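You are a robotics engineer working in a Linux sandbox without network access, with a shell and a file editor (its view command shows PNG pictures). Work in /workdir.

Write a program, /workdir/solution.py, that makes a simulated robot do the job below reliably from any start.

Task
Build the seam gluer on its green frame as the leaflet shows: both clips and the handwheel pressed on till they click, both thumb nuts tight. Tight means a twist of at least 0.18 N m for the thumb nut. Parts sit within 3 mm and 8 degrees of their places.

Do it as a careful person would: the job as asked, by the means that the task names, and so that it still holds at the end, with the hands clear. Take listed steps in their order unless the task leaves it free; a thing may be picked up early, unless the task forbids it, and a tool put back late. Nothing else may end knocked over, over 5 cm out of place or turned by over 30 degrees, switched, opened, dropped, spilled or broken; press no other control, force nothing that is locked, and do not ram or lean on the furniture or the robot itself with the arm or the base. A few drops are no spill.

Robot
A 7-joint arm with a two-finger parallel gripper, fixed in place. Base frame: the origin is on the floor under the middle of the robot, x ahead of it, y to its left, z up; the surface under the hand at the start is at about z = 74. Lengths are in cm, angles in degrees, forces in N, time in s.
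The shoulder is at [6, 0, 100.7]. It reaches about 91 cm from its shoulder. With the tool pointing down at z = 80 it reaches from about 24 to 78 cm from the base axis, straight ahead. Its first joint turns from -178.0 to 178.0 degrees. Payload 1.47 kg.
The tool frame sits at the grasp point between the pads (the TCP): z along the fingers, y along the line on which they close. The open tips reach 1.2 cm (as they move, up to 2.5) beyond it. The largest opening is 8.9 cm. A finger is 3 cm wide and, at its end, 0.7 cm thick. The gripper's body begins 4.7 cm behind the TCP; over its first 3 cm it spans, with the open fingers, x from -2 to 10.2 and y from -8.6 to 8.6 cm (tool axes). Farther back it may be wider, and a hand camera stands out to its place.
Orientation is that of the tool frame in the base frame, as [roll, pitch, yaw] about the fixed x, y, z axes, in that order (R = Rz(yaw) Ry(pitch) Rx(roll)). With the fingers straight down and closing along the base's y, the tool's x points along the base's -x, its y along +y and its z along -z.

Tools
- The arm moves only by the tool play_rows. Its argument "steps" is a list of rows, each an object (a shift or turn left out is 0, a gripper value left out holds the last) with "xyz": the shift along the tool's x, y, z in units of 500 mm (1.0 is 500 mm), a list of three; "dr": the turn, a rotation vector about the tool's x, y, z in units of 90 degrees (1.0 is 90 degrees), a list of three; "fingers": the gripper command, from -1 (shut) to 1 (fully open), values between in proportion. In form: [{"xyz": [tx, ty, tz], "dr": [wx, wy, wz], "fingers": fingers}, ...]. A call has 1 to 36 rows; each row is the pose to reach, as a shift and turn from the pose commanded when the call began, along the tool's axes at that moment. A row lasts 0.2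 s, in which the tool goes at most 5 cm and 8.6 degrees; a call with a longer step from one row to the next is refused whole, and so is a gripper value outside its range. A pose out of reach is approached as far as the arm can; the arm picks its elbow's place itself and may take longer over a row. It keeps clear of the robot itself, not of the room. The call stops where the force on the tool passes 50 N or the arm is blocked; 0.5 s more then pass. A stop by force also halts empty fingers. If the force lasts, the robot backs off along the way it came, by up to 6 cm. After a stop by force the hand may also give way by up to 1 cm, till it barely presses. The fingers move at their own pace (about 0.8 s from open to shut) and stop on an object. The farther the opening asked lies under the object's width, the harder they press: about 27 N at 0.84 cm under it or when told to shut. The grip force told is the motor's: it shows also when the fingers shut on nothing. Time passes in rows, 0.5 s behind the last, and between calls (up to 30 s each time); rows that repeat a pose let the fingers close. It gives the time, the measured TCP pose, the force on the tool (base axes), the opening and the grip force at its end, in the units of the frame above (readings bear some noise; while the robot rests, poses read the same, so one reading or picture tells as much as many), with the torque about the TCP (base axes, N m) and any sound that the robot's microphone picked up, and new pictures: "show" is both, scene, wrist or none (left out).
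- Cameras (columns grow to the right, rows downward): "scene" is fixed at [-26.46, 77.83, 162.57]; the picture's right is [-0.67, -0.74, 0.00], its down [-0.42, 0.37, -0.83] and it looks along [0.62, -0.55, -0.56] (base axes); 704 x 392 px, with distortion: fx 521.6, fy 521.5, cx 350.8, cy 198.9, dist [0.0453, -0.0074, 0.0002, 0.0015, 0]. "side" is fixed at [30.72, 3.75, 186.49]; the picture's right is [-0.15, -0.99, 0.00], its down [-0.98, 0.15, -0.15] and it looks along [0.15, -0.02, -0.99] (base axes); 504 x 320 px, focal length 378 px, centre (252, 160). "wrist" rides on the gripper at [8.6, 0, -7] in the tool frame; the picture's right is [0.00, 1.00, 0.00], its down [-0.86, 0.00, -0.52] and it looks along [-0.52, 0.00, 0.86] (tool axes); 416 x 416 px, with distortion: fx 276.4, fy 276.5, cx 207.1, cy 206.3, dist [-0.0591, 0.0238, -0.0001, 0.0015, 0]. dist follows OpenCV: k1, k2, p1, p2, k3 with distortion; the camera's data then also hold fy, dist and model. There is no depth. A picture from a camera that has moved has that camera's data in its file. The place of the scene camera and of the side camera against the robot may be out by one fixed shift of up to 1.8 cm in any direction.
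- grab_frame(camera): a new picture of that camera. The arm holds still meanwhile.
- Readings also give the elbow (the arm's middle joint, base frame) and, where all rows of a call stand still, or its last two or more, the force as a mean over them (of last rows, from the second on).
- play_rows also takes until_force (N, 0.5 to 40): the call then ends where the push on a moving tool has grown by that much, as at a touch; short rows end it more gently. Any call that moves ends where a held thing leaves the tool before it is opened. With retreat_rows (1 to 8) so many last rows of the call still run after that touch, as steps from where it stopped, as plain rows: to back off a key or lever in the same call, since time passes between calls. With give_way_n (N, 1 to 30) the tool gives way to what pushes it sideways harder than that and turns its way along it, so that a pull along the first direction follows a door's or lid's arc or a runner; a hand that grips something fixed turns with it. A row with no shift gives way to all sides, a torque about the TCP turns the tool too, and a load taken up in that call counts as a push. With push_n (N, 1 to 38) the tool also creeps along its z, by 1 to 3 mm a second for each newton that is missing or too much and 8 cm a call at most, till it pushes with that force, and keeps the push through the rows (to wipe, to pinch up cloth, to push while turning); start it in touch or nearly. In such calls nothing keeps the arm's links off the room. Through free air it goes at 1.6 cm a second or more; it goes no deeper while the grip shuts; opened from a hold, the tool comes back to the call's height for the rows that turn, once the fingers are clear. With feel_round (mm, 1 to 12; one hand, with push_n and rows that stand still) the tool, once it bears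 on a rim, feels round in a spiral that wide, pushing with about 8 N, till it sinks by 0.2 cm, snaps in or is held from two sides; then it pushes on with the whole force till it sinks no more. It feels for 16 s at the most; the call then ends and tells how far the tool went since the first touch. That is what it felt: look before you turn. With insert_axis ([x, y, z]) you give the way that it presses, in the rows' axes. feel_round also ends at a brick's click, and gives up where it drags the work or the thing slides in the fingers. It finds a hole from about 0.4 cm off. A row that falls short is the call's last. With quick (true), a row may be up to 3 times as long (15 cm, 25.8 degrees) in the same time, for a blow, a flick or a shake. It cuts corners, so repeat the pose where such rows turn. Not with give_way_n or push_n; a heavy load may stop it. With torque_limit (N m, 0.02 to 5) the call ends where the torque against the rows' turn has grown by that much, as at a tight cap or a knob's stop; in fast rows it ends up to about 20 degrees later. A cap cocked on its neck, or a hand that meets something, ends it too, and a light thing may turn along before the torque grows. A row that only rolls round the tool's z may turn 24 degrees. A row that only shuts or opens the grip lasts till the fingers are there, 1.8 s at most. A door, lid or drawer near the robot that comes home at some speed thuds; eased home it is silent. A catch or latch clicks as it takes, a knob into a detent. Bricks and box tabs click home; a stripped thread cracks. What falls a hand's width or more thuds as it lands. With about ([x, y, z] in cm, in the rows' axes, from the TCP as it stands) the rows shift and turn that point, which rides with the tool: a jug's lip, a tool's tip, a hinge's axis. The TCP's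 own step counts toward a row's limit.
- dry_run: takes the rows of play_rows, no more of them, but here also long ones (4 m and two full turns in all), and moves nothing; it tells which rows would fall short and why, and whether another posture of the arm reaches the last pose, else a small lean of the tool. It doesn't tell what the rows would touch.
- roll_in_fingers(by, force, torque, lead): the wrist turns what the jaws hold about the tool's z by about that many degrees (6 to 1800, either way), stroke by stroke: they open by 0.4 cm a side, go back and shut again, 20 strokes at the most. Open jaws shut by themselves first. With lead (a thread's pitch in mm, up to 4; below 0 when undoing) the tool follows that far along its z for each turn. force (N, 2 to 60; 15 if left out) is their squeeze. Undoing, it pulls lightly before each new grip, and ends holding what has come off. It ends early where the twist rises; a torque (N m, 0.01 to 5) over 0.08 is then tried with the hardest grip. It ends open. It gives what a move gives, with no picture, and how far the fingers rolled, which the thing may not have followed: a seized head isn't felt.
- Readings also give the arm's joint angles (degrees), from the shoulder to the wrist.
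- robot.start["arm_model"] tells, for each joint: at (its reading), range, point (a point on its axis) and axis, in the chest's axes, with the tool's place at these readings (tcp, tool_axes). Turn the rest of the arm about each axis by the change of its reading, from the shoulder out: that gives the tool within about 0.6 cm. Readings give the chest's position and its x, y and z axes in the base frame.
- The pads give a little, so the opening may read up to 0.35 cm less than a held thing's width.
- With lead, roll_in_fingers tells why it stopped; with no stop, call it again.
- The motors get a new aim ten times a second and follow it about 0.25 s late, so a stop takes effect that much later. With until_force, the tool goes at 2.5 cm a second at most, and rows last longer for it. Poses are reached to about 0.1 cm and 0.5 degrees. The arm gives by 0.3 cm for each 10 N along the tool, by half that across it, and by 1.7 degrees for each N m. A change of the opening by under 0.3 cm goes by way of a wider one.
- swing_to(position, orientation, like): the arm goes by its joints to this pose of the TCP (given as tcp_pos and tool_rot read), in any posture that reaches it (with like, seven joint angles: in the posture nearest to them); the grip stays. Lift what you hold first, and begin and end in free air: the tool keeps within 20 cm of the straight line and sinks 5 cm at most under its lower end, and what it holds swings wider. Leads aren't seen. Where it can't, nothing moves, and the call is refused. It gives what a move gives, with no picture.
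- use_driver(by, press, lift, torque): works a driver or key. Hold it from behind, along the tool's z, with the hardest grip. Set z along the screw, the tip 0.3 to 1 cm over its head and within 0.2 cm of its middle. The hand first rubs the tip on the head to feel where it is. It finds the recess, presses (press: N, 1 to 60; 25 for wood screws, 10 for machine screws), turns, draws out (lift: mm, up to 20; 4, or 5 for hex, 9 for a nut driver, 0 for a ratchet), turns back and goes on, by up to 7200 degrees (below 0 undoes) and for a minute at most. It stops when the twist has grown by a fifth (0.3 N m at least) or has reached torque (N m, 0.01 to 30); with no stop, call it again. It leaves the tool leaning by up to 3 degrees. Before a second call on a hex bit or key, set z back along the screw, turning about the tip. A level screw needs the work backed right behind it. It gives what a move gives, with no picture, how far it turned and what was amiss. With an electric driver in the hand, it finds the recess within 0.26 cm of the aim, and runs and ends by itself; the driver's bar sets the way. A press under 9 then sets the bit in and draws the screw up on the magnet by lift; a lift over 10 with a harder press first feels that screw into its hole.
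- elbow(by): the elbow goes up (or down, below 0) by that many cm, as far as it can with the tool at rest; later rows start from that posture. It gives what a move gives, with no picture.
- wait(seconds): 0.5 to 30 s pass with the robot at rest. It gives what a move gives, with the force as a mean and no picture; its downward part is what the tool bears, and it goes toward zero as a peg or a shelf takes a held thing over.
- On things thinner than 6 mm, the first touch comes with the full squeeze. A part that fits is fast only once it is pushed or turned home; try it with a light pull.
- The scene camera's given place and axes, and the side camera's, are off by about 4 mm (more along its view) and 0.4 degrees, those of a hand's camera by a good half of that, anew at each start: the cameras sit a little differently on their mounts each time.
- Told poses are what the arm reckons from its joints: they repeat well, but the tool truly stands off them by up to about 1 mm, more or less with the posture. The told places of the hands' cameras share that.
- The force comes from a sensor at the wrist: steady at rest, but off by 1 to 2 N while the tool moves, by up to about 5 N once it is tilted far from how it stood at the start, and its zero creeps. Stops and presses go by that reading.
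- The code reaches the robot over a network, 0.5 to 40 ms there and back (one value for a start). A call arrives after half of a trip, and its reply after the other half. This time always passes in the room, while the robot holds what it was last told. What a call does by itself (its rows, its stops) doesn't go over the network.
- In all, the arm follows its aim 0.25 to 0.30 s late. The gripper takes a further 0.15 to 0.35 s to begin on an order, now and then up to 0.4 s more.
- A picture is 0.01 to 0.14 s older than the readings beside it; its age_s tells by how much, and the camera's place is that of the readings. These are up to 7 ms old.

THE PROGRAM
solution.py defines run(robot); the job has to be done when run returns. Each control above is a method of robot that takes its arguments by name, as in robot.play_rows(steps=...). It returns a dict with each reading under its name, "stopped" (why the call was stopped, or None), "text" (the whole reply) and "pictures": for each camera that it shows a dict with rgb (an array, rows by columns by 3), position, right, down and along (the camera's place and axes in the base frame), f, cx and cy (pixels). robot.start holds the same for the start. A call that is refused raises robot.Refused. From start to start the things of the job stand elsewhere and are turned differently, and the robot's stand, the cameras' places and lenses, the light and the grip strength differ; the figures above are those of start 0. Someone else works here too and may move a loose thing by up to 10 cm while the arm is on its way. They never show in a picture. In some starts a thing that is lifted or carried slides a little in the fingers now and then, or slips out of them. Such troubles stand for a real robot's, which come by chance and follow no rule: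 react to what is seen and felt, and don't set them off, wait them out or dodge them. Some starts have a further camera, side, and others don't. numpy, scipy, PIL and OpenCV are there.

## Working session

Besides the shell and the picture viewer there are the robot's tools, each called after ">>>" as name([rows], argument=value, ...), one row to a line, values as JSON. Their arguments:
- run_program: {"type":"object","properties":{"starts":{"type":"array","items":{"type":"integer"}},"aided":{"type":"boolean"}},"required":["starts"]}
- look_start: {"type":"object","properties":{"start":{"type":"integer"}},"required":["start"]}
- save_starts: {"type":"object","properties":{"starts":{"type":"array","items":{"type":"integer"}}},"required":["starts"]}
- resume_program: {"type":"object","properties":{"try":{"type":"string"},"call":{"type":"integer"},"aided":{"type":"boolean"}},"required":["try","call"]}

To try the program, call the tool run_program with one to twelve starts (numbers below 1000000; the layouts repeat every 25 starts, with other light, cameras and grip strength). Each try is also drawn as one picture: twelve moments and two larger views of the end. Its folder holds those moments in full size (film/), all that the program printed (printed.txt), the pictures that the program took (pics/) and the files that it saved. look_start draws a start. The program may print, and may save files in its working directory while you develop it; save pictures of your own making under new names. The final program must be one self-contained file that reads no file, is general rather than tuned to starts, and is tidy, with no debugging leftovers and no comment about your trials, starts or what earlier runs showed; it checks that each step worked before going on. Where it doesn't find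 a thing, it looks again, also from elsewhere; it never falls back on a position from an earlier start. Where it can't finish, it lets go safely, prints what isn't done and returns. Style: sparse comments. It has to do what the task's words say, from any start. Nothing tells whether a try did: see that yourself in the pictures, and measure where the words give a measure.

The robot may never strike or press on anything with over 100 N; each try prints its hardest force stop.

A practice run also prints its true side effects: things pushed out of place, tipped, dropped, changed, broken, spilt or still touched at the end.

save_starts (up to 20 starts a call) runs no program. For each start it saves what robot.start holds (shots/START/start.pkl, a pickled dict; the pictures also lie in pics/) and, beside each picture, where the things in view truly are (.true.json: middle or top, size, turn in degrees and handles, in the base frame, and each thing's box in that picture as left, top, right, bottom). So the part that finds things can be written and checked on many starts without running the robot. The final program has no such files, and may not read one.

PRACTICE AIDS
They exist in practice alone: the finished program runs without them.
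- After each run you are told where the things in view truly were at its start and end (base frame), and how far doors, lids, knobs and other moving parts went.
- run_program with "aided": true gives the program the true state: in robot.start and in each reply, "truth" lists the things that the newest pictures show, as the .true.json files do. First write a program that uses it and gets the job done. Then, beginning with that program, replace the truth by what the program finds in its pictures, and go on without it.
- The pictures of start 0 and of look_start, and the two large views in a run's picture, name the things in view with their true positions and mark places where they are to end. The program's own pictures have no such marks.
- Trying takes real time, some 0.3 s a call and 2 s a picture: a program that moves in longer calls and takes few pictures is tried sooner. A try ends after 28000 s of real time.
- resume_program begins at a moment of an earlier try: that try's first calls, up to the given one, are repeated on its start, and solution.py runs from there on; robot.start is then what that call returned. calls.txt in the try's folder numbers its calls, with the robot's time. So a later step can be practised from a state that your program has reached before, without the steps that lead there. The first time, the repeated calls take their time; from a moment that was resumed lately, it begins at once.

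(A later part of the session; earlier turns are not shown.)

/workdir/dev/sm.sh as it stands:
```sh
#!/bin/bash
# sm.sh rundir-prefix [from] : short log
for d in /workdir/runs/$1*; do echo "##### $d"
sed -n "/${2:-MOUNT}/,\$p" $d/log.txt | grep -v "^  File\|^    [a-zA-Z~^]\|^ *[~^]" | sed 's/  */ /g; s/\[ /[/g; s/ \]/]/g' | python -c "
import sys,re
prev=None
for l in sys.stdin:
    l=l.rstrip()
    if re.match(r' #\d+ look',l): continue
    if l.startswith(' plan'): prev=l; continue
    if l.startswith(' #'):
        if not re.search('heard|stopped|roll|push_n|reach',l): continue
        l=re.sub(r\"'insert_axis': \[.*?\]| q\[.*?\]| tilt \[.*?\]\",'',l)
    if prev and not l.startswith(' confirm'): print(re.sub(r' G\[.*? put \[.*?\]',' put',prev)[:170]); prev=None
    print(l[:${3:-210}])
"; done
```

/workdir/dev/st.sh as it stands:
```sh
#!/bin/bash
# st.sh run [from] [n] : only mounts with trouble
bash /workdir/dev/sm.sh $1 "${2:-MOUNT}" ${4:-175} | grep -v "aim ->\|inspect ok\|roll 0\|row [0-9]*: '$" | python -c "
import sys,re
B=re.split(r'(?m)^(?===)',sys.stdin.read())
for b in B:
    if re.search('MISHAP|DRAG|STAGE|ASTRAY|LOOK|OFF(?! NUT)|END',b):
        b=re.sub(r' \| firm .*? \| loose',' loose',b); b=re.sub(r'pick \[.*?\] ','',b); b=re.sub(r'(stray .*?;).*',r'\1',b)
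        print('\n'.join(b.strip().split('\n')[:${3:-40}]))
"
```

>>> run_program(starts=[3,4,5,8], aided=true)

```text
start 3: the program ran to its end; ended at 1458 s after 574 calls; force stops 0; side effects: none; picture: runs/028_start3/film.png
truly, at the start (base frame, cm): low bronze bearing middle [39.4, 21.0, 74.9], turned 80.0 degrees; low bronze bearing middle [65.6, 25.8, 74.9], turned -167.0 degrees; tall white bearing middle [32.6, 26.3, 75.9], turned 138.0 degrees; tall white bearing middle [45.7, 33.6, 75.9], turned 100.0 degrees; black pressure block middle [49.0, 20.2, 75.0], turned 136.0 degrees; black pressure block middle [79.5, 30.6, 75.0], turned -115.0 degrees; steel paste roller middle [49.4, -26.3, 77.5], turned 0.0 degrees; red rubber roller middle [56.9, -25.2, 77.5], turned 0.0 degrees; brass metering rod middle [63.4, -24.1, 77.4], turned 0.0 degrees; paste pan middle [59.6, 18.6, 75.8], turned 8.0 degrees; feed table middle [53.3, 41.3, 75.7], turned -90.0 degrees; yellow delivery plate middle [65.5, 42.3, 75.6], turned -106.0 degrees; blue side guide middle [67.0, 7.8, 74.6], turned -148.0 degrees; blue side guide middle [73.4, 3.1, 74.6], turned -158.0 degrees; orange clip middle [72.3, -4.4, 74.7], turned -47.0 degrees; thumb nut middle [58.3, -41.8, 74.7], turned -11.0 degrees
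truly, at the end (base frame, cm): low bronze bearing middle [57.0, -9.2, 78.9], turned -90.0 degrees; low bronze bearing middle [56.9, 5.6, 78.9], turned 90.0 degrees; tall white bearing middle [32.6, 26.3, 75.9], turned 138.0 degrees; tall white bearing middle [45.7, 33.6, 75.9], turned 100.0 degrees; black pressure block middle [49.0, 20.2, 75.0], turned 136.0 degrees; black pressure block middle [79.5, 30.6, 75.0], turned -115.0 degrees; steel paste roller middle [49.4, -26.3, 77.5], turned 0.0 degrees; red rubber roller middle [56.9, -25.2, 77.5], turned 0.0 degrees; brass metering rod middle [63.4, -24.1, 77.4], turned 0.0 degrees; paste pan middle [57.0, -1.7, 76.8], turned 90.0 degrees; feed table middle [53.3, 41.3, 75.7], turned -90.0 degrees; yellow delivery plate middle [65.5, 42.3, 75.6], turned -106.0 degrees; blue side guide middle [67.0, 7.8, 74.6], turned -148.0 degrees; blue side guide middle [73.4, 3.1, 74.6], turned -158.0 degrees; orange clip middle [72.3, -4.4, 74.7], turned -47.0 degrees; thumb nut middle [58.3, -41.8, 74.7], turned -11.0 degrees
injected drop; trying again
injected drop; trying again
no low bronze bearing is in sight; trying again
no low bronze bearing is in sight; trying again
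Stopped: the low bronze bearing couldn't be seated. Not done: low bronze bearing, steel paste roller, brass metering rod, tall white bearing, tall white bearing, red rubber roller, black pressure block, black pressure block, orange clip, orange clip, handwheel, yellow delivery plate, feed table, blue side guide, blue side guide, thumb nut, thumb nut

start 4: the program ran to its end; ended at 1292 s after 607 calls; force stops 0; side effects: none; picture: runs/028_start4/film.png
truly, at the start (base frame, cm): low bronze bearing middle [54.3, 34.6, 74.9], turned -16.0 degrees; low bronze bearing middle [55.4, 23.9, 74.9], turned -7.0 degrees; tall white bearing middle [60.9, 30.3, 75.9], turned -71.0 degrees; tall white bearing middle [36.9, 30.2, 75.9], turned 55.0 degrees; black pressure block middle [37.3, 12.7, 75.0], turned 2.0 degrees; black pressure block middle [69.6, 3.6, 75.0], turned 164.0 degrees; steel paste roller middle [49.4, -21.3, 77.5], turned 0.0 degrees; red rubber roller middle [56.9, -20.2, 77.5], turned 0.0 degrees; brass metering rod middle [63.4, -19.1, 77.4], turned 0.0 degrees; paste pan middle [71.3, 21.5, 75.8], turned -109.0 degrees; feed table middle [53.3, 46.3, 75.7], turned -90.0 degrees; yellow delivery plate middle [70.0, 41.5, 74.4], turned -117.0 degrees; blue side guide middle [83.7, 37.4, 74.6], turned -151.0 degrees; blue side guide middle [42.8, 17.7, 74.6], turned -5.0 degrees; orange clip middle [75.3, -36.0, 74.7], turned -85.0 degrees; thumb nut middle [70.8, -7.7, 74.7], turned 69.0 degrees
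truly, at the end (base frame, cm): low bronze bearing middle [57.0, 10.7, 78.9], turned -90.0 degrees; low bronze bearing middle [57.0, -4.1, 78.9], turned -90.0 degrees; tall white bearing middle [57.0, -4.2, 81.7], turned -90.0 degrees; tall white bearing middle [57.0, 10.7, 81.7], turned 90.0 degrees; black pressure block middle [57.1, -4.2, 84.7], turned -90.0 degrees; black pressure block middle [56.9, 10.6, 84.7], turned 90.0 degrees; steel paste roller middle [57.0, 2.3, 79.8], turned 0.0 degrees; red rubber roller middle [57.0, 3.3, 83.6], turned 0.0 degrees; brass metering rod middle [59.7, 4.3, 80.6], turned 0.0 degrees; paste pan middle [57.0, 3.3, 76.8], turned -90.0 degrees; feed table middle [53.3, 46.3, 75.7], turned -90.0 degrees; yellow delivery plate middle [70.0, 41.5, 74.4], turned -117.0 degrees; blue side guide middle [83.7, 37.4, 74.6], turned -151.0 degrees; blue side guide middle [42.8, 17.7, 74.6], turned -5.0 degrees; orange clip middle [57.0, -4.1, 86.5], turned 90.0 degrees; thumb nut middle [70.8, -7.7, 74.7], turned 69.0 degrees
injected drop; trying again
injected drop; trying again
injected drop; trying again
the orange clip doesn't go in; trying again
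a move fell short (out of reach); trying again
a move fell short (out of reach); trying again
a move fell short (out of reach); trying again
a move fell short (out of reach); trying again
a move fell short (out of reach); trying again
a move fell short (out of reach); trying again
a move fell short (out of reach); trying again
a move fell short (out of reach); trying again
a move fell short (out of reach); trying again
a move fell short (out of reach); trying again
a move fell short (out of reach); trying again
a move fell short (out of reach); trying again
a move fell short (out of reach); trying again
a move fell short (out of reach); trying again
a move fell short (out of reach); trying again
a move fell short (out of reach); trying again
a move fell short (out of reach); trying again
a move fell short (out of reach); trying again
Stopped: the yellow delivery plate couldn't be seated. Not done: yellow delivery plate, feed table, blue side guide, blue side guide, thumb nut, thumb nut
The hand couldn't be drawn back: a move fell short (out of reach)

start 5: the program ran to its end; ended at 1986 s after 974 calls; force stops 0; side effects: none; picture: runs/028_start5/film.png
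truly, at the start (base frame, cm): low bronze bearing middle [73.3, 33.4, 74.9], turned 172.0 degrees; low bronze bearing middle [39.3, -1.8, 74.9], turned -4.0 degrees; tall white bearing middle [62.2, 14.6, 75.9], turned -127.0 degrees; tall white bearing middle [58.2, 20.1, 75.9], turned 177.0 degrees; black pressure block middle [41.2, 20.0, 75.0], turned -124.0 degrees; black pressure block middle [68.5, 11.9, 75.0], turned -59.0 degrees; steel paste roller middle [49.4, -31.3, 77.5], turned 0.0 degrees; red rubber roller middle [56.9, -30.2, 77.5], turned 0.0 degrees; brass metering rod middle [63.4, -29.1, 77.4], turned 0.0 degrees; paste pan middle [78.4, 25.0, 75.8], turned 171.0 degrees; feed table middle [52.8, 34.9, 75.7], turned -89.0 degrees; yellow delivery plate middle [67.6, 37.8, 74.4], turned -87.0 degrees; blue side guide middle [39.5, 34.6, 74.6], turned -37.0 degrees; blue side guide middle [61.7, 8.0, 74.6], turned -73.0 degrees; orange clip middle [71.7, -31.9, 74.7], turned -30.0 degrees; thumb nut middle [68.1, -14.7, 74.7], turned 4.0 degrees
truly, at the end (base frame, cm): low bronze bearing middle [57.0, -14.1, 78.9], turned -90.0 degrees; low bronze bearing middle [57.0, 0.7, 78.9], turned -90.0 degrees; tall white bearing middle [57.0, -14.2, 81.7], turned -90.0 degrees; tall white bearing middle [57.0, 0.7, 81.7], turned 90.0 degrees; black pressure block middle [34.0, -38.4, 75.6], turned -112.0 degrees; black pressure block middle [57.0, -14.1, 84.7], turned 90.0 degrees; steel paste roller middle [57.0, -7.9, 79.8], turned -180.0 degrees; red rubber roller middle [57.0, -6.7, 83.6], turned 0.0 degrees; brass metering rod middle [59.8, -5.7, 80.6], turned 0.0 degrees; paste pan middle [56.6, -6.8, 77.1], turned 90.0 degrees; feed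 table middle [52.8, 34.9, 75.7], turned -89.0 degrees; yellow delivery plate middle [67.6, 37.8, 74.4], turned -87.0 degrees; blue side guide middle [39.5, 34.6, 74.6], turned -37.0 degrees; blue side guide middle [61.7, 8.0, 74.6], turned -73.0 degrees; orange clip middle [35.8, -20.1, 74.7], turned 60.0 degrees; orange clip middle [57.0, -14.1, 86.5], turned -90.0 degrees
the grip on the low bronze bearing failed; trying again
the low bronze bearing isn't where it was; trying again
injected drop; trying again
injected drop; trying again
a move fell short (stopped in row 8: the held thing left the tool; the commanded pose is now the measured one); trying again
injected drop; trying again
injected drop; trying again
a move fell short (stopped in row 10: the held thing left the tool; the commanded pose is now the measured one); trying again
the orange clip doesn't go in; trying again
the orange clip doesn't go in; trying again
the orange clip doesn't go in; trying again
the orange clip has slid too far; trying again
the orange clip has slid too far; trying again
the orange clip doesn't go in; trying again
the orange clip has slid too far; trying again
the orange clip doesn't go in; trying again
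the orange clip has slid too far; trying again
the orange clip has slid too far; trying again

start 8: the program ran to its end; ended at 608 s after 178 calls; force stops 0; side effects: none; picture: runs/028_start8/film.png
truly, at the start (base frame, cm): low bronze bearing middle [40.4, -9.4, 74.9], turned 39.0 degrees; low bronze bearing middle [51.2, 7.2, 74.9], turned -167.0 degrees; tall white bearing middle [50.6, 14.7, 75.9], turned 20.0 degrees; tall white bearing middle [58.9, 9.2, 75.9], turned 43.0 degrees; black pressure block middle [74.6, 17.9, 75.0], turned -29.0 degrees; black pressure block middle [69.6, 23.5, 75.0], turned -85.0 degrees; steel paste roller middle [49.4, -31.3, 77.5], turned 0.0 degrees; red rubber roller middle [56.9, -30.2, 77.5], turned 0.0 degrees; brass metering rod middle [63.4, -29.1, 77.4], turned 0.0 degrees; paste pan middle [71.2, 7.8, 75.8], turned 120.0 degrees; feed table middle [40.6, 35.2, 74.3], turned -102.0 degrees; yellow delivery plate middle [61.5, 29.7, 75.3], turned -100.0 degrees; blue side guide middle [67.7, 17.9, 74.6], turned 68.0 degrees; blue side guide middle [69.2, 29.9, 74.6], turned -167.0 degrees; orange clip middle [73.0, -2.8, 74.7], turned 109.0 degrees; thumb nut middle [82.9, -39.4, 74.7], turned -68.0 degrees
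truly, at the end (base frame, cm): low bronze bearing middle [56.0, -5.6, 76.4], turned 17.0 degrees; low bronze bearing middle [51.2, 7.2, 74.9], turned -167.0 degrees; tall white bearing middle [50.6, 14.7, 75.9], turned 20.0 degrees; tall white bearing middle [58.9, 9.2, 75.9], turned 43.0 degrees; black pressure block middle [74.6, 17.9, 75.0], turned -29.0 degrees; black pressure block middle [69.6, 23.5, 75.0], turned -85.0 degrees; steel paste roller middle [49.4, -31.3, 77.5], turned 0.0 degrees; red rubber roller middle [56.9, -30.2, 77.5], turned 0.0 degrees; brass metering rod middle [63.4, -29.1, 77.4], turned 0.0 degrees; paste pan middle [57.0, -6.6, 76.8], turned 89.0 degrees; feed table middle [40.6, 35.2, 74.3], turned -102.0 degrees; yellow delivery plate middle [61.5, 29.7, 75.3], turned -100.0 degrees; blue side guide middle [67.7, 17.9, 74.6], turned 68.0 degrees; blue side guide middle [69.2, 29.9, 74.6], turned -167.0 degrees; orange clip middle [73.0, -2.8, 74.7], turned 109.0 degrees; thumb nut middle [82.9, -39.4, 74.7], turned -68.0 degrees
injected drop; trying again
there is no way to take the low bronze bearing; trying again
there is no way to take the low bronze bearing; trying again
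there is no way to take the low bronze bearing; trying again
there is no way to take the low bronze bearing; trying again
there is no way to take the low bronze bearing; trying again
Stopped: the low bronze bearing couldn't be seated. Not done: low bronze bearing, low bronze bearing, steel paste roller, brass metering rod, tall white bearing, tall white bearing, red rubber roller, black pressure block, black pressure block, orange clip, orange clip, handwheel, yellow delivery plate, feed table, blue side guide, blue side guide, thumb nut, thumb nut
```

```bash
cd /workdir/dev; bash st.sh 028_start3 MOUNT 26 190; echo; grep -A14 "INJECT" ../runs/028_start8/log.txt | grep -v "look$" | cut -c1-200 | head -12;  grep "stray\|rescue\|confirm" ../runs/028_start8/log.txt | cut -c1-200 | tail -5
```

```text
== MOUNT LOW (0, -7.42, 4.0) after call 64 real 305 robot 131
 confirm 0.82 moved [-0.03 -0.05 -0.01] 0.1 T-E [0.08 -0.01 0.02]
 plan LOW at [39.32 21.01 74.88] cost 3.0 yaw -10.1 tilt [0. 0.] w1.92 put yaw 0.0 tilt [0. 0.] drop 0.3 direct
 INJECT at [-9.81 9.29 20.5] yaw -5.7 tilt [0. -0.]
 #73 t168 play 4 -> [-3.91 -0.81 20.41] yaw -2.3 F[-0.1 0. 0.2] w3.41 heard: thud
 MISHAP injected drop
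 LOOK FOR LOW
 stray [-4.36 8.86 2.76] r[-180. -3.4 -0.8] 0.79 T-E [-0.04 -0.04 0.05];
 stray [-4.39 8.82 2.72] r[179.7 4.4 0.1] 0.75 T-E [-0.01 0.01 0.1];
 confirm 0.72 moved [0.02 0.04 0.14] 0.3 T-E [-0.03 -0.03 -0.04]
 plan LOW at [52.63 7.13 75.94] cost 35.8 yaw 93.1 tilt [-30.1 -1.7] w3.20 put yaw 90.0 tilt [52. -0.] drop 0.0 STAGE
 held 0.69 slid [-0.01 0.02 0.32] 13.8 loose 0.87 [-0.01 0.02 0.32] 13.8 T-E [0.01 -0.27 0.16]
 held 0.87 slid [-0. 0. -0.] 0.0 loose 0.87 [-0.01 0. 0.01] 0.1 T-E [0. -0.2 0.16]
 LOOK FOR LOW
 stray [-17.86 14.36 0.96] r[0.7 -127.1 -127.] 0.74 T-E [0.07 -0.04 0.06];
 stray [-17.88 14.4 0.96] r[0.3 125.8 128.6] 0.80 T-E [0.09 -0.08 0.04];
 confirm 0.76 moved [0.03 -0.05 -0.02] 1.3 T-E [0.06 -0.03 0.06]
 plan LOW at [39.14 13.53 74.94] cost 13.3 yaw 90.0 tilt [-38. -0.] w3.20 put yaw 90.0 tilt [52. -0.] drop 0.0 STAGE
 held 0.79 slid [-0.01 -0. -0.01] 0.2 loose 0.80 [-0.07 -0. 0.04] 0.1 T-E [0.06 -0.05 -0.01]
 LOOK FOR LOW
 stray [-17.87 15.81 0.01] r[0.2 0.3 -0.2] 0.80 T-E [0.07 0.01 0.01];
 stray [-17.86 15.8 0.] r[0. 0.1 -0.6] 0.79 T-E [0.06 0.02 0.02];
 confirm 0.82 moved [0.01 -0.01 -0.] 0.1 T-E [0.06 0.03 0.02]
 plan LOW at [39.14 14.07 74.88] cost 3.0 yaw -0.6 tilt [0. -0.] w1.92 put yaw 0.0 tilt [0. 0.] drop 0.3 direct
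 held 0.69 slid [-0.04 0. -0.] 0.2 loose 0.70 [-0.05 0.01 -0.02] 0.8 T-E [-0.06 -0. 0.01]
== MOUNT LOW (0, 7.42, 4.0) after call 162 real 611 robot 373
 confirm 0.78 moved [-0.04 0.01 -0.06] 179.6 T-E [0. 0.02 0.02]
 plan LOW at [65.6 25.78 74.88] cost 3.0 yaw 103.2 tilt [-0. 0.] w1.92 put yaw 0.0 tilt [0. 0.] drop 0.3 direct
 INJECT at [-0.06 7.38 17.44] yaw 0.1 tilt [0.3 -0.1]
 MISHAP injected drop
 LOOK FOR LOW
 stray [-0.01 7.47 4.07] r[6.3 -1.7 -0.] 0.59 T-E [0.04 -0.05 -0.05];
 stray [-0.06 7.33 3.95] r[-0.5 0.1 0.2] 0.58 T-E [0.06 -0.01 0.07];
 confirm 0.72 moved [-0.01 -0. -0.05] 0.2 T-E [0.07 -0.01 0.11]
 plan LOW at [56.93 5.61 78.79] NONE
 DRAG LOW
 rescue [-1.26 6.14 6.99] yaw 45.0 tilt [21.2 -21.2] open 4.4 by None
 LOOK FOR LOW
 stray
 stray
 stray [-0.03 7.43 3.94] r[-1.7 -1.1 -0.3] 0.51 T-E [-0.04 -0.04 0.08];
 stray [-0.07 7.45 3.95] r[-0.2 -0.1 -0.1] 0.63 T-E [-0.03 -0.03 0.07];
 confirm 0.68 moved [-0.01 0.01 0.02] 0.5 T-E [-0.02 -0.04 0.05]
 plan LOW at [56.92 5.74 78.85] NONE
 DRAG LOW
 rescue [-1.26 8.64 7.06] yaw -45.0 tilt [-21.2 -21.2] open 4.4 by None
 LOOK FOR LOW
 stray [-0.07 7.32 3.94] r[-0.7 -0.1 -0.5] 0.61 T-E [0.07 -0.01 0.08];
 stray [-0.05 7.32 3.97] r[-0.6 -0.6 -0.3] 0.59 T-E [0.07 -0.01 0.05];
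 confirm 0.58 moved [-0.01 -0.05 0.04] 0.4 T-E [0.08 0.04 0.01]
 plan LOW at [56.92 5.56 78.89] NONE

  INJECT at [-2.37 -6.75 20.5 ] yaw -7.4 tilt [ 0. -0.]
   #74 t192 play 8  -> [-4.65 -6.05 20.48] yaw -14.6 tilt [-0.3  0.2] F[ 0.4  0.  -0.2] w1.91 q[-56   5  60  -5] 
   #75 t193 play 4  -> [ 0.03 -7.37 17.33] yaw 0.0 tilt [-0.3  0.1] F[0.4 0.  0.2] w3.39 q[-51  19  60 -28] 
   #76 t195 play 2  -> [ 0.03 -7.36 17.33] yaw 0.0 tilt [-0.3  0.1] F[ 0.  -0.1  0.1] w0.00 q[-51  19  60 -28] 
  MISHAP injected drop
   #77 t196 play 2  -> [ 0.   -7.38 19.53] yaw -0.0 tilt [-0.3 -0. ] F[-0.1  0.1  0. ] w0.00 q[-52  17  63 -27] 
  LOOK FOR LOW
   #78 t199 play 12  -> [-3.88 -8.71 21.51] yaw -85.5 tilt [ 0.1 -0.2] F[ 0.4 -0.2  0.4] w8.89 q[-76  20  65  53] 
   #80 t202 play 10  -> [-1.7  -6.93 21.58] yaw -15.5 tilt [0.1 0.1] F[-0.1  0.3  0.4] w8.89 q[-59  15  65 -11] 
   #82 t204 play 10  -> [-2.68 -4.16 21.45] yaw 54.7 tilt [-0.1 -0.1] F[ 0.3 -0.1  0.6] w8.89 q[-48   7  62 -72] 
  stray [-0.2   1.51  2.3 ] r[ 77.1 -51.4 -51.4] 0.70 T-E [ 0.03 -0.03  0.06];
   #84 t223 play 22  -> [-1.69 -1.28 19.55] yaw -106.5 tilt [ 0.  -0.2] F[0.4 0.  0.5] w8.89 q[-70  20  62  82] 
  rescue None
  stray [-0.21  1.46  2.33] r[ 78.8 -52.5 -52.1] 0.70 T-E [ 0.05 -0.    0.06];
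  stray [-0.19  1.48  2.36] r[ 78.  -52.8 -51.2] 0.63 T-E [ 0.03 -0.01  0.02];
  confirm 0.77 moved [-0.03  0.03 -0.06] 0.3 T-E [ 0.06 -0.04  0.08]
  rescue None
```

```bash
cd /workdir/dev; bash st.sh 028_start4 MOUNT 22 250
```

```text
== MOUNT RUBBER (0, 0, 9.6) after call 155 real 590 robot 387
 confirm 0.70 moved [-0.04 0.11 -0.15] 0.5 T-E [0.04 0.11 0.01]
 plan RUBBER at [56.86 -20.31 77.49] cost 0.0 yaw -90.0 tilt [-0.7 0.] w3.22 put yaw -90.1 tilt [-0. -0.] drop 0.0 direct
 INJECT at [-0.02 0.01 15.3] yaw -90.0 tilt [0. -0.1]
 MISHAP injected drop
 LOOK FOR RUBBER
 stray [0.02 -0.02 9.62] r[-0.3 0. -0.6] 0.63 T-E [-0.01 0.16 0.07];
 stray [0.05 0.01 9.69] r[-0.2 0. -0.6] 0.61 T-E [-0.04 0.14 -0.01];
 confirm 0.72 moved [-0.03 -0.09 -0.22] 0.5 T-E [-0.01 0.22 0.21]
 plan RUBBER at [57.01 3.08 83.39] cost 0.0 yaw 89.4 tilt [-0.7 0.] w3.22 put yaw 89.9 tilt [-0. -0.] drop 0.0 direct
 held 0.48 slid [-0. -0.02 -0.01] 0.1 loose 0.59 [0.02 -0.01 -0.16] 0.8 T-E [-0.07 0.27 0.25]
 OFF RUBBER [0.01 0.24 0.09]
== MOUNT BLOCK (0, -7.42, 9.67) after call 195 real 689 robot 460
 confirm 0.49 moved [-0.01 -0.05 -0.03] 0.8 T-E [-0.04 0.17 0.05]
 plan BLOCK at [69.64 3.43 74.95] cost 1.1 yaw 73.5 tilt [12.5 -3.7] w1.92 put yaw -0.1 tilt [-0. -13.] drop 0.0 direct
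 INJECT at [10.04 -1.42 20.5] yaw 58.8 tilt [0. -0.]
 #204 t454 play 4 -> [6.22 -3.6 20.48] yaw 36.8 F[0. 0. 0.3] w3.39 heard: thud
 MISHAP injected drop
 LOOK FOR BLOCK
 stray [16.59 -0.81 0.96] r[65.3 75. 75.] 0.61 T-E [-0.01 0.13 0.12];
 stray [16.57 -0.78 1.04] r[63.7 74. 74.9] 0.65 T-E [0.01 0.11 0.01];
 confirm 0.63 moved [0. 0.03 -0.11] 1.9 T-E [0.01 0.07 0.13]
 plan BLOCK at [74.59 2.53 74.87] cost 20.7 yaw -82.6 tilt [0. -0.] w2.08 put yaw 0.0 tilt [0. -0.] drop 0.0 STAGE
 held 0.56 slid [-0.02 0.02 0.] 0.3 loose 0.60 [0.31 -0.04 -0.2] 29.4 T-E [-0.02 0.11 0.04]
 LOOK FOR BLOCK
 stray [2.98 22.01 1.03] r[0.7 -127.8 -126.4] 0.70 T-E [-0.09 0.19 0.07];
 stray [2.95 21.99 0.98] r[0.1 -127.6 -126.6] 0.71 T-E [-0.06 0.21 0.11];
 confirm 0.61 moved [-0.03 -0.01 -0.08] 179.8 T-E [-0.03 0.16 0.05]
 plan BLOCK at [37.33 12.54 74.95] cost 0.6 yaw 91.7 tilt [-0. 0.] w1.92 put yaw -0.1 tilt [-0. -0.] drop 0.0 direct
 held 0.56 slid [-0.02 -0. 0.] 0.3 loose 0.58 [-0.09 -0. 0.06] 0.3 T-E [0.06 0.17 0.15]
 OFF RUBBER [0.01 0.24 0.09]
== MOUNT BLOCK (0, 7.42, 9.67) after call 261 real 903 robot 612
 confirm 0.75 moved [-0.01 -0.06 -0.01] 0.5 T-E [-0.06 0.27 0.13]
 plan BLOCK at [59.96 26.13 74.87] cost 12.9 yaw 90.0 tilt [-38. -0.] w3.20 put yaw -60.0 tilt [-45. -26.] drop 0.0 STAGE
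 held 0.69 slid [-0. -0.04 -0.01] 0.1 loose 0.69 [-0. -0.09 -0.02] 0.1 T-E [-0.05 0.11 0.17]
 LOOK FOR BLOCK
 stray [2.92 23.12 0.02] r[-0.5 0.6 29.7] 0.71 T-E [-0.04 0.12 0.02];
 stray [2.93 23.15 0.02] r[0. -0. 29.9] 0.67 T-E [-0.05 0.1 0.03];
 confirm 0.66 moved [-0.03 0.01 -0.02] 0.1 T-E [-0.02 0.09 0.05]
 plan BLOCK at [59.92 26.31 74.95] cost 0.6 yaw 29.9 tilt [-0. -0.] w1.92 put yaw -0.1 tilt [-0. -0.] drop 0.0 direct
 INJECT at [-0. 7.39 20.5] yaw -0.0 tilt [0. -0.]
 MISHAP injected drop
 LOOK FOR BLOCK
 stray [14.39 18.37 1.04] r[88.6 8.7 10.4] 0.68 T-E [-0.02 0.21 0.03];
 stray [14.36 18.41 1.] r[89.5 9.6 10.] 0.67 T-E [-0. 0.16 0.08];
 confirm 0.80 moved [-0.04 -0.02 -0.04] 0.5 T-E [0.04 0.19 0.13]
 plan BLOCK at [71.56 20.51 74.87] cost 12.9 yaw -78.0 tilt [37.2 7.9] w3.20 put yaw -60.0 tilt [-45. -26.] drop 0.0 STAGE
 held 0.70 slid [-0. -0.02 -0.] 0.2 loose 0.71 [-0.14 -0.04 0.15] 0.2 T-E [-0.07 0.06 -0.02]
 LOOK FOR BLOCK
 stray [2.95 23.02 0.03] r[-0.3 0.7 30.1] 0.72 T-E [-0.08 0.12 0.02];
 stray [2.99 23.05 0.05] r[0. -0.2 30.5] 0.68 T-E [-0.1 0.1 0.];
 confirm 0.66 moved [-0.05 0.01 -0.04] 0.3 T-E [-0.05 0.09 0.05]
 plan BLOCK at [59.95 26.21 74.95] cost 0.6 yaw 30.2 tilt [-0. 0.] w1.92 put yaw -0.1 tilt [-0. -0.] drop 0.0 direct
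== MOUNT CLIP (0, -7.42, 11.83) after call 359 real 1154 robot 818
 confirm 0.79 moved [-0. 0.08 -0.08] 0.3 T-E [0.05 0.09 0.09]
 plan CLIP at [75.25 -36.09 74.61] cost 12.4 yaw -84.8 tilt [-29.9 -2.7] w4.80 put yaw 30.0 tilt [15. -26.] drop 0.0 STAGE
 held 0.66 slid [-0.01 0.05 -0.] 0.2 loose 0.66 [-0.02 0.1 0.] 1.0 T-E [0.13 0.02 0.1]
 confirm 0.84 moved [0.07 0.11 0.] 179.5 T-E [0.12 0.02 0.09]
 plan CLIP at [35.18 -24.32 74.61] cost 0.5 yaw -60.5 tilt [0. 0.] w1.80 put yaw -0.1 tilt [-0. -0.] drop 0.0 direct
 held 0.69 slid [-0.01 -0.03 -0.] 0.6 loose 0.70 [0.04 -0.05 -0.06] 0.1 T-E [0.07 0.14 0.11]
 #386 t852 play 9 {'until_force': 25} -> [0.01 -7.38 14.7] yaw 0.4 F[-4.6 -0.1 8.6] w1.79 heard: snap
 OFF RUBBER [0.01 0.24 0.09]
== MOUNT CLIP (0, 7.42, 11.83) after call 390 real 1250 robot 910
 LOOK FOR CLIP
 stray [5.53 -39.86 0.13] r[-0.1 -0. -40.8] 0.71 ;
 stray [5.59 -39.91 0.12] r[-0.1 -0.1 -40.2] 0.76 ;
 confirm 0.74 moved [-0.1 -0.09 -0.12] 0.3
 plan CLIP at [62.43 -36.85 74.61] cost 6.1 yaw 49.5 tilt [-16.7 14.3] w4.80 put yaw 89.9 tilt [-22. 0.] drop 0.0 direct
 held 0.60 slid [-0.06 0.01 0.02] 0.3 loose 0.71 [0.05 0.02 -0.15] 0.4
 held 0.24 slid [-0.46 0.03 -0.08] 27.4 loose 0.46 [-0.46 0.03 -0.08] 27.4
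 held 0.69 slid [-0.16 0. 0.17] 0.1 loose 0.69 [-0.13 -0. 0.14] 0.2
 held 0.69 slid [0.01 -0. -0.02] 0.0 loose 0.66 [0.11 -0.01 -0.15] 0.2
 MISHAP the orange clip doesn't go in
 LOOK FOR CLIP
 stray [-19.06 -27.39 0.93] r[69.8 -68.5 -68.5] 0.57 ;
 stray [-19.09 -27.43 0.93] r[69.7 -68.3 -68.5] 0.58 ;
 confirm 0.77 moved [-0.1 0. -0.03] 0.2
 plan CLIP at [37.07 -24.26 74.81] cost 18.0 yaw 1.2 tilt [-0.6 30.] w4.80 put yaw -120.0 tilt [-45. 26.] drop 0.0 STAGE
 held 0.66 slid [-0.02 -0. -0.02] 0.0 loose 0.66 [-0.05 -0.01 -0.04] 1.2
 LOOK FOR CLIP
 stray [-21.76 -27.46 0.07] r[1.1 -0.2 -30.4] 0.80 ;
 stray [-21.77 -27.54 0.05] r[-1.7 -0.1 -30.] 0.78 ;
 confirm 0.82 moved [-0.09 0.07 -0.05] 1.8
 plan CLIP at [35.12 -24.27 74.61] cost 0.5 yaw -30.4 tilt [0. 0.] w1.80 put yaw -0.1 tilt [-0. -0.] drop 0.0 direct
== MOUNT WHEEL (0, -9.9, 5.8) after call 521 real 1645 robot 1270
 LOOK FOR WHEEL
 stray [14.31 -34.59 2.49] r[-0.1 0. -0.] 0.53 ;
 stray [14.29 -34.5 2.55] r[0.6 0. 0.6] 0.58 ;
 confirm 0.56 moved [0.03 0.03 -0.02] 1.7
 plan WHEEL at [71.27 -31.44 76.46] cost 4.8 yaw 89.5 tilt [5.9 -10.1] w4.20 put yaw 89.9 tilt [6. -0.] drop 0.0 direct
 held 0.47 slid [-0.05 -0.01 -0.01] 0.0 loose 0.51 [-0.02 -0.02 -0.11] 0.8
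 #566 t1245 play 9 {'until_force': 25} -> [0.03 -11.35 7.44] yaw 89.5 F[-0.3 -8.8 -1.6] w4.10 heard: snap
 OFF STEEL [0.01 0.24 0.09]
== MOUNT PLATE (6.2, 0, 7.0) after call 570 real 1800 robot 1397
 plan PLATE at [70.07 41.44 74.35] cost 2.9 yaw 62.9 tilt [19.4 -10.5] w3.80 put yaw -90.1 tilt [-22. 0.] drop 0.0 direct
 #572 t1254 play 15 -> [8.11 27.47 19.56] yaw 64.1 F[-0.4 -0.6 0.1] w5.50 out of reach, approached as far as the arm can: row 11 (row 11: joint 1 at its end (1 is at the shoulder); short by 1.6 cm and 1.0 degrees)
 MISHAP a move fell short (out of reach)
 plan PLATE at [70.07 41.44 74.35] cost 2.9 yaw 62.9 tilt [19.4 -10.5] w3.80 put yaw -90.1 tilt [-22. 0.] drop 0.0 direct
 #573 t1256 play 4 -> [12.02 36.28 11.57] yaw 62.9 F[-0.2 -0.4 -0.5] w5.50 out of reach, approached as far as the arm can: row 4 (row 4: joint 1 at its end (1 is at the shoulder); short by 2.4 cm and 3.0 degrees)
 MISHAP a move fell short (out of reach)
 #574 t1257 play 7 -> [11.99 36.32 12.87] yaw 62.9 F[-0.2 -0.6 -0.2] w5.50 out of reach, approached as far as the arm can: row 2 (row 2: joint 1 at its end (1 is at the shoulder); short by 1.0 cm and 0.0 degrees)
 plan PLATE at [70.07 41.44 74.35] cost 2.9 yaw 62.9 tilt [19.4 -10.5] w3.80 put yaw -90.1 tilt [-22. 0.] drop 0.0 direct
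 #575 t1258 play 1 -> [12.08 36.67 12.33] yaw 62.9 F[-0.5 -0.5 -0.3] w5.50 out of reach, approached as far as the arm can: row 1 (row 1: joint 1 at its end (1 is at the shoulder); short by 2.6 cm and 3.0 degrees)
 MISHAP a move fell short (out of reach)
 #576 t1259 play 6 -> [12.13 36.49 13.6] yaw 62.9 F[-0.2 -0.6 -0.1] w5.50 out of reach, approached as far as the arm can: row 2 (row 2: joint 1 at its end (1 is at the shoulder); short by 1.1 cm and 0.0 degrees)
 plan PLATE at [70.07 41.44 74.35] cost 2.9 yaw 62.9 tilt [19.4 -10.5] w3.80 put yaw -90.1 tilt [-22. 0.] drop 0.0 direct
 #577 t1261 play 1 -> [12.75 37.32 11.19] yaw 62.5 F[-0.5 -0.4 0.1] w5.50 out of reach, approached as far as the arm can: row 1 (row 1: joint 1 at its end (1 is at the shoulder); short by 1.0 cm and 1.0 degrees)
 MISHAP a move fell short (out of reach)
 #578 t1263 play 7 -> [12.73 37.22 12.4] yaw 62.0 F[-0.1 -0.5 -0.4] w5.50 out of reach, approached as far as the arm can: row 2 (row 2: joint 1 at its end (1 is at the shoulder); short by 1.1 cm and 0.0 degrees)
 plan PLATE at [70.07 41.44 74.35] cost 2.9 yaw 62.9 tilt [19.4 -10.5] w3.80 put yaw -90.1 tilt [-22. 0.] drop 0.0 direct
 #579 t1264 play 1 -> [12.83 37.35 11.62] yaw 62.0 F[-0.1 -0.7 -0.2] w5.50 out of reach, approached as far as the arm can: row 1 (row 1: joint 1 at its end (1 is at the shoulder); short by 1.5 cm and 0.0 degrees)
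 MISHAP a move fell short (out of reach)
 #580 t1265 play 7 -> [12.78 37.27 13.11] yaw 62.0 F[-0.5 -0.7 -0.2] w5.50 out of reach, approached as far as the arm can: row 2 (row 2: joint 1 at its end (1 is at the shoulder); short by 0.7 cm and 0.0 degrees)
 plan PLATE at [70.07 41.44 74.35] cost 2.9 yaw 62.9 tilt [19.4 -10.5] w3.80 put yaw -90.1 tilt [-22. 0.] drop 0.0 direct
 #581 t1266 play 1 -> [12.88 37.52 11.2] yaw 62.0 F[-0.2 -0.8 0.2] w5.50 out of reach, approached as far as the arm can: row 1 (row 1: joint 1 at its end (1 is at the shoulder); short by 1.0 cm and 0.0 degrees)
```

```bash
cd /workdir; ls; ls dev src; wc -l src/*.py; cat src/a_base.py src/g_arm.py
```

```text
data
dev
out
pics
runs
shots
solution.py
src
src_022
src_024
src_027
src_old
start0
dev:
a1.py
all.py
b1.py
b2.py
b3.py
build.py
c1.py
c10.py
c2.py
c3.py
c4.py
c5.py
c6.py
c7.py
c8.py
c9.py
e.py
e1.py
e2.py
e3.py
e4.py
ed.py
f1.py
f2.py
f3.py
f4.py
frame.pkl
g_fing.py
g_fix.py
g_frame.py
g_parts.py
geo.py
gfit.py
hooks.py
lg.sh
m1.py
mont.py
mosaic.py
o1
o2
p1.py
p2.py
p3.py
p4.py
p5.py
q.py
rv.py
s1.py
sm.sh
st.sh
stress.py
survey.py
t1.py
t10.py
t11.py
t2.py
t3.py
t4.py
t4b.py
t5.py
t6.py
t7.py
t8.py
t9.py
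truth.py
v1.py
v10.py
v11.py
v12.py
v13.py
v14.py
v15.py
v16.py
v2.py
v3.py
v4.py
v5.py
v6.py
v7.py
v8.py
v9.py
x1.py
xlib.py
xs.py

src:
a_base.py
b_shapes.py
c_fit.py
d_parts.py
e_hand.py
f_scene.py
g_arm.py
h_plan.py
i_work.py
    80 src/a_base.py
   132 src/b_shapes.py
   287 src/c_fit.py
   148 src/d_parts.py
    41 src/e_hand.py
   327 src/f_scene.py
   153 src/g_arm.py
   355 src/h_plan.py
   478 src/i_work.py
  2001 total
"""Builds the seam gluer. Lengths are in cm, angles in degrees, poses are 4 x 4 matrices."""
import bisect
import collections
import copy
import functools
import itertools
import re

import cv2
import numpy as np
from scipy import ndimage
from scipy.spatial import cKDTree
from scipy.spatial.transform import Rotation

EX, EY, EZ = np.eye(3)


# ---------------------------------------------------------------- poses

def pose(p=(0, 0, 0), R=None):
    T = np.eye(4)
    T[:3, 3] = p
    if R is not None:
        T[:3, :3] = R
    return T


def shift(x=0.0, y=0.0, z=0.0):
    return pose((x, y, z))


def raised(T, by):
    return shift(z=by) @ T


def turn(axis, degrees):
    return pose(R=cv2.Rodrigues(np.radians(degrees) * np.asarray(axis, float))[0])


def inv(T):
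    return pose(-T[:3, :3].T @ T[:3, 3], T[:3, :3].T)


def apply(T, P):
    return np.asarray(P, float) @ T[:3, :3].T + T[:3, 3]


def rotvec(R):
    return Rotation.from_matrix(R[:3, :3]).as_rotvec()


def angle(A, B):
    return np.degrees(2 * np.arcsin(min(np.linalg.norm(A[:3, :3] - B[:3, :3]) / 8 ** 0.5, 1)))


def gap(A, B):
    return np.linalg.norm(A[:3, 3] - B[:3, 3])


def heading(v):
    return np.degrees(np.arctan2(v[1], v[0]))


def wrap(a):
    return (a + 180) % 360 - 180


def unit(v):
    return v / np.maximum(np.linalg.norm(v, axis=-1, keepdims=True), 1e-9)


def nudge(T, d):
    """T shifted by d[:3] and turned about its own origin by d[3:] (radians)."""
    return pose(T[:3, 3] + d[:3], cv2.Rodrigues(np.asarray(d[3:], float))[0] @ T[:3, :3])


def reading_pose(reply):
    return pose(reply["tcp_pos"], Rotation.from_euler("xyz", reply["tool_rot"], degrees=True).as_matrix())




# ---------------------------------------------------------------- the arm

SHOULDER = np.array([6.0, 0.0, 100.7])
UPPER_ARM, FOREARM, FULL_OPENING, STIFFNESS = 29.77, 35.12, 8.88, 20.0
DOWN = pose(R=np.diag([1.0, -1.0, -1.0]))


class Mishap(Exception):
    """Something went wrong that another attempt may mend; the greater the weight, the less likely."""

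    def __init__(self, text, weight=1):
        super().__init__(text)
        self.weight = weight


def tool(p, yaw, lean=0.0):
    """The tool pointing down with its camera toward yaw, its tip leaning toward the camera's side."""
    return pose(p) @ turn(EZ, yaw) @ turn(EY, -lean) @ DOWN


def around(radius, azimuth, z):
    return np.r_[SHOULDER[:2] + radius * turn(EZ, azimuth)[:2, 0], z]


def split(T):
    """Place, tilt and heading, the heading counted so that the wrist doesn't wind up."""
    axis, azimuth = np.array([T[1, 2], -T[0, 2], 0]), heading(T[:3, 3] - SHOULDER)
    tilt = unit(axis) * np.arctan2(np.linalg.norm(axis), -T[2, 2])
    return np.r_[T[:3, 3], tilt, azimuth + wrap(heading(cv2.Rodrigues(-tilt)[0] @ T[:3, 0]) - azimuth)]


def join(c):
    return pose(c[:3], cv2.Rodrigues(c[3:6])[0]) @ turn(EZ, c[6]) @ DOWN


def line(A, B, step):
    """The poses after A on the way to B."""
    a, b = split(A), split(B)
    n = int(max(gap(A, B) / step, (abs(a[6] - b[6]) + np.degrees(np.linalg.norm(a[3:6] - b[3:6]))) / 7.5)) + 1
    return [join(a + (b - a) * (k + 1) / n) for k in range(n)]


def wrist(T):
    z = T[:3, 2]
    back = SHOULDER - T[:3, 3]
    return T[:3, 3] - 24.7 * z + 7.6 * unit(back - (back @ z) * z)


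def strain(T):
    """How awkward the pose is for the arm: 0 at ease, infinite beyond its reach or its wrist's range."""
    out = wrist(T) - SHOULDER
    length, twist = np.linalg.norm(out), abs(split(T)[6] - heading(T[:3, 3] - SHOULDER))
    if not 14 < length < 64.6 or twist > 155:
        return np.inf
    bend = np.degrees(np.arccos((FOREARM ** 2 + length ** 2 - UPPER_ARM ** 2) / (2 * FOREARM * length)))
    forearm = turn(EZ, heading(out)) @ turn(EY, bend + 12.7 - np.degrees(np.arcsin(out[2] / length)))
    along, aside, up = T[:3, 2] @ forearm[:3, :3]
    flex = np.degrees(np.arccos(np.clip(along, -1, 1)))
    if flex < 8 or up > 0.3 * abs(aside):
        return np.inf
    return max(length - 62.5, 0) + max(25 - flex, 0) / 10 + max(twist - 95, 0) / 40


def camera_pose(picture):
    U, _, V = np.linalg.svd(np.array([picture["right"], picture["down"], picture["along"]], float).T)
    return pose(picture["position"], U @ V)


class Arm:
    """aim is the pose last commanded, pose the one measured."""

    def __init__(self, robot):
        self.robot, self.reply, self.heard = robot, robot.start, collections.Counter()
        self.aim = self.pose
        self.mount = inv(self.pose) @ camera_pose(robot.start["pictures"]["wrist"])
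        self.correction = np.eye(4)

    @property
    def pose(self):
        return reading_pose(self.reply)

    @property
    def width(self):
        return self.reply["gripper_width"]

    @property
    def force(self):
        return np.array(self.reply["contact_force"], float)

    def call(self, name, **arguments):
        """Gives whether the call ran to its end."""
        try:
            self.reply = getattr(self.robot, name)(**arguments)
        except self.robot.Refused as refusal:
            raise Mishap(f"the robot refused a move ({refusal})") from None
        self.aim = self.pose
        self.heard.update(re.findall(r"\w+", " ".join(re.findall(r"heard: (.*)", self.reply["text"]))))
        return not self.reply["stopped"] and "out of reach" not in self.reply["text"]

    def follow(self, poses, opening=None, **options):
        fingers = {} if opening is None else {"fingers": float(np.clip(2 * opening / FULL_OPENING - 1, -1, 1))}
        for i in range(0, len(poses), 36):
            way = [self.aim] + poses[i:i + 36]
            steps = [inv(way[0]) @ T for T in way[1:]]
            rows = [{"xyz": (S[:3, 3] / 50).tolist(), "dr": (rotvec(S) * 2 / np.pi).tolist(), **fingers} for S in steps]
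            ran = self.call("play_rows", steps=rows, **options)
            aim = way[-1] if ran else min(line(way[0], way[-1], 0.05), key=lambda T: gap(T, self.pose))
            if ran and "until_force" in options:
                self.aim = aim
            elif "push_n" not in options and gap(aim, self.pose) < 0.3 and angle(aim, self.pose) < 1.5:
                miss = np.r_[self.pose[:3, 3] - aim[:3, 3], rotvec(self.pose @ inv(aim))]
                self.aim = nudge(aim, 0.2 * miss * ran)
            if not ran:
                return False
        return True

    def move(self, *goals, opening=None, step=4.0):
        """Through free air, by way of each goal."""
        poses = [self.aim]
        for goal in goals:
            poses += line(poses[-1], goal, step)
        if not self.follow(poses[1:], opening):
            raise Mishap(f"a move fell short ({self.reply['stopped'] or 'out of reach'})")

    def rise(self, by, step=1.5):
        self.move(raised(self.aim, by), step=step)

    def probe(self, goal, force, step):
        """Toward the goal till something resists. Gives whether the way was free."""
        return self.follow(line(self.aim, goal, step), until_force=force)

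    def feel(self, way):
        """Feels round for an opening, pushing along way."""
        free = self.force
        self.follow([self.aim] * 5, push_n=10, feel_round=4, insert_axis=(way @ self.aim[:3, :3]).tolist())
        self.ease(way, free)

    def ease(self, way, free):
        """Takes back the push along way, till the force reads as it did in free air."""
        back = min((self.force - free) @ way + 1, 0) / STIFFNESS
        if back < -0.08:
            self.follow([pose(back * way * k / 4) @ self.aim for k in (1, 2, 3, 4)])
            self.aim = self.pose

    def fingers(self, opening):
        self.follow([self.aim] * 2, opening)

    def look(self):
        picture = self.robot.grab_frame(camera="wrist")["pictures"]["wrist"]
        camera = camera_pose(picture)
        return View(picture, camera @ self.correction, camera @ inv(self.mount), finger_screen(round(self.width, 1)))
```

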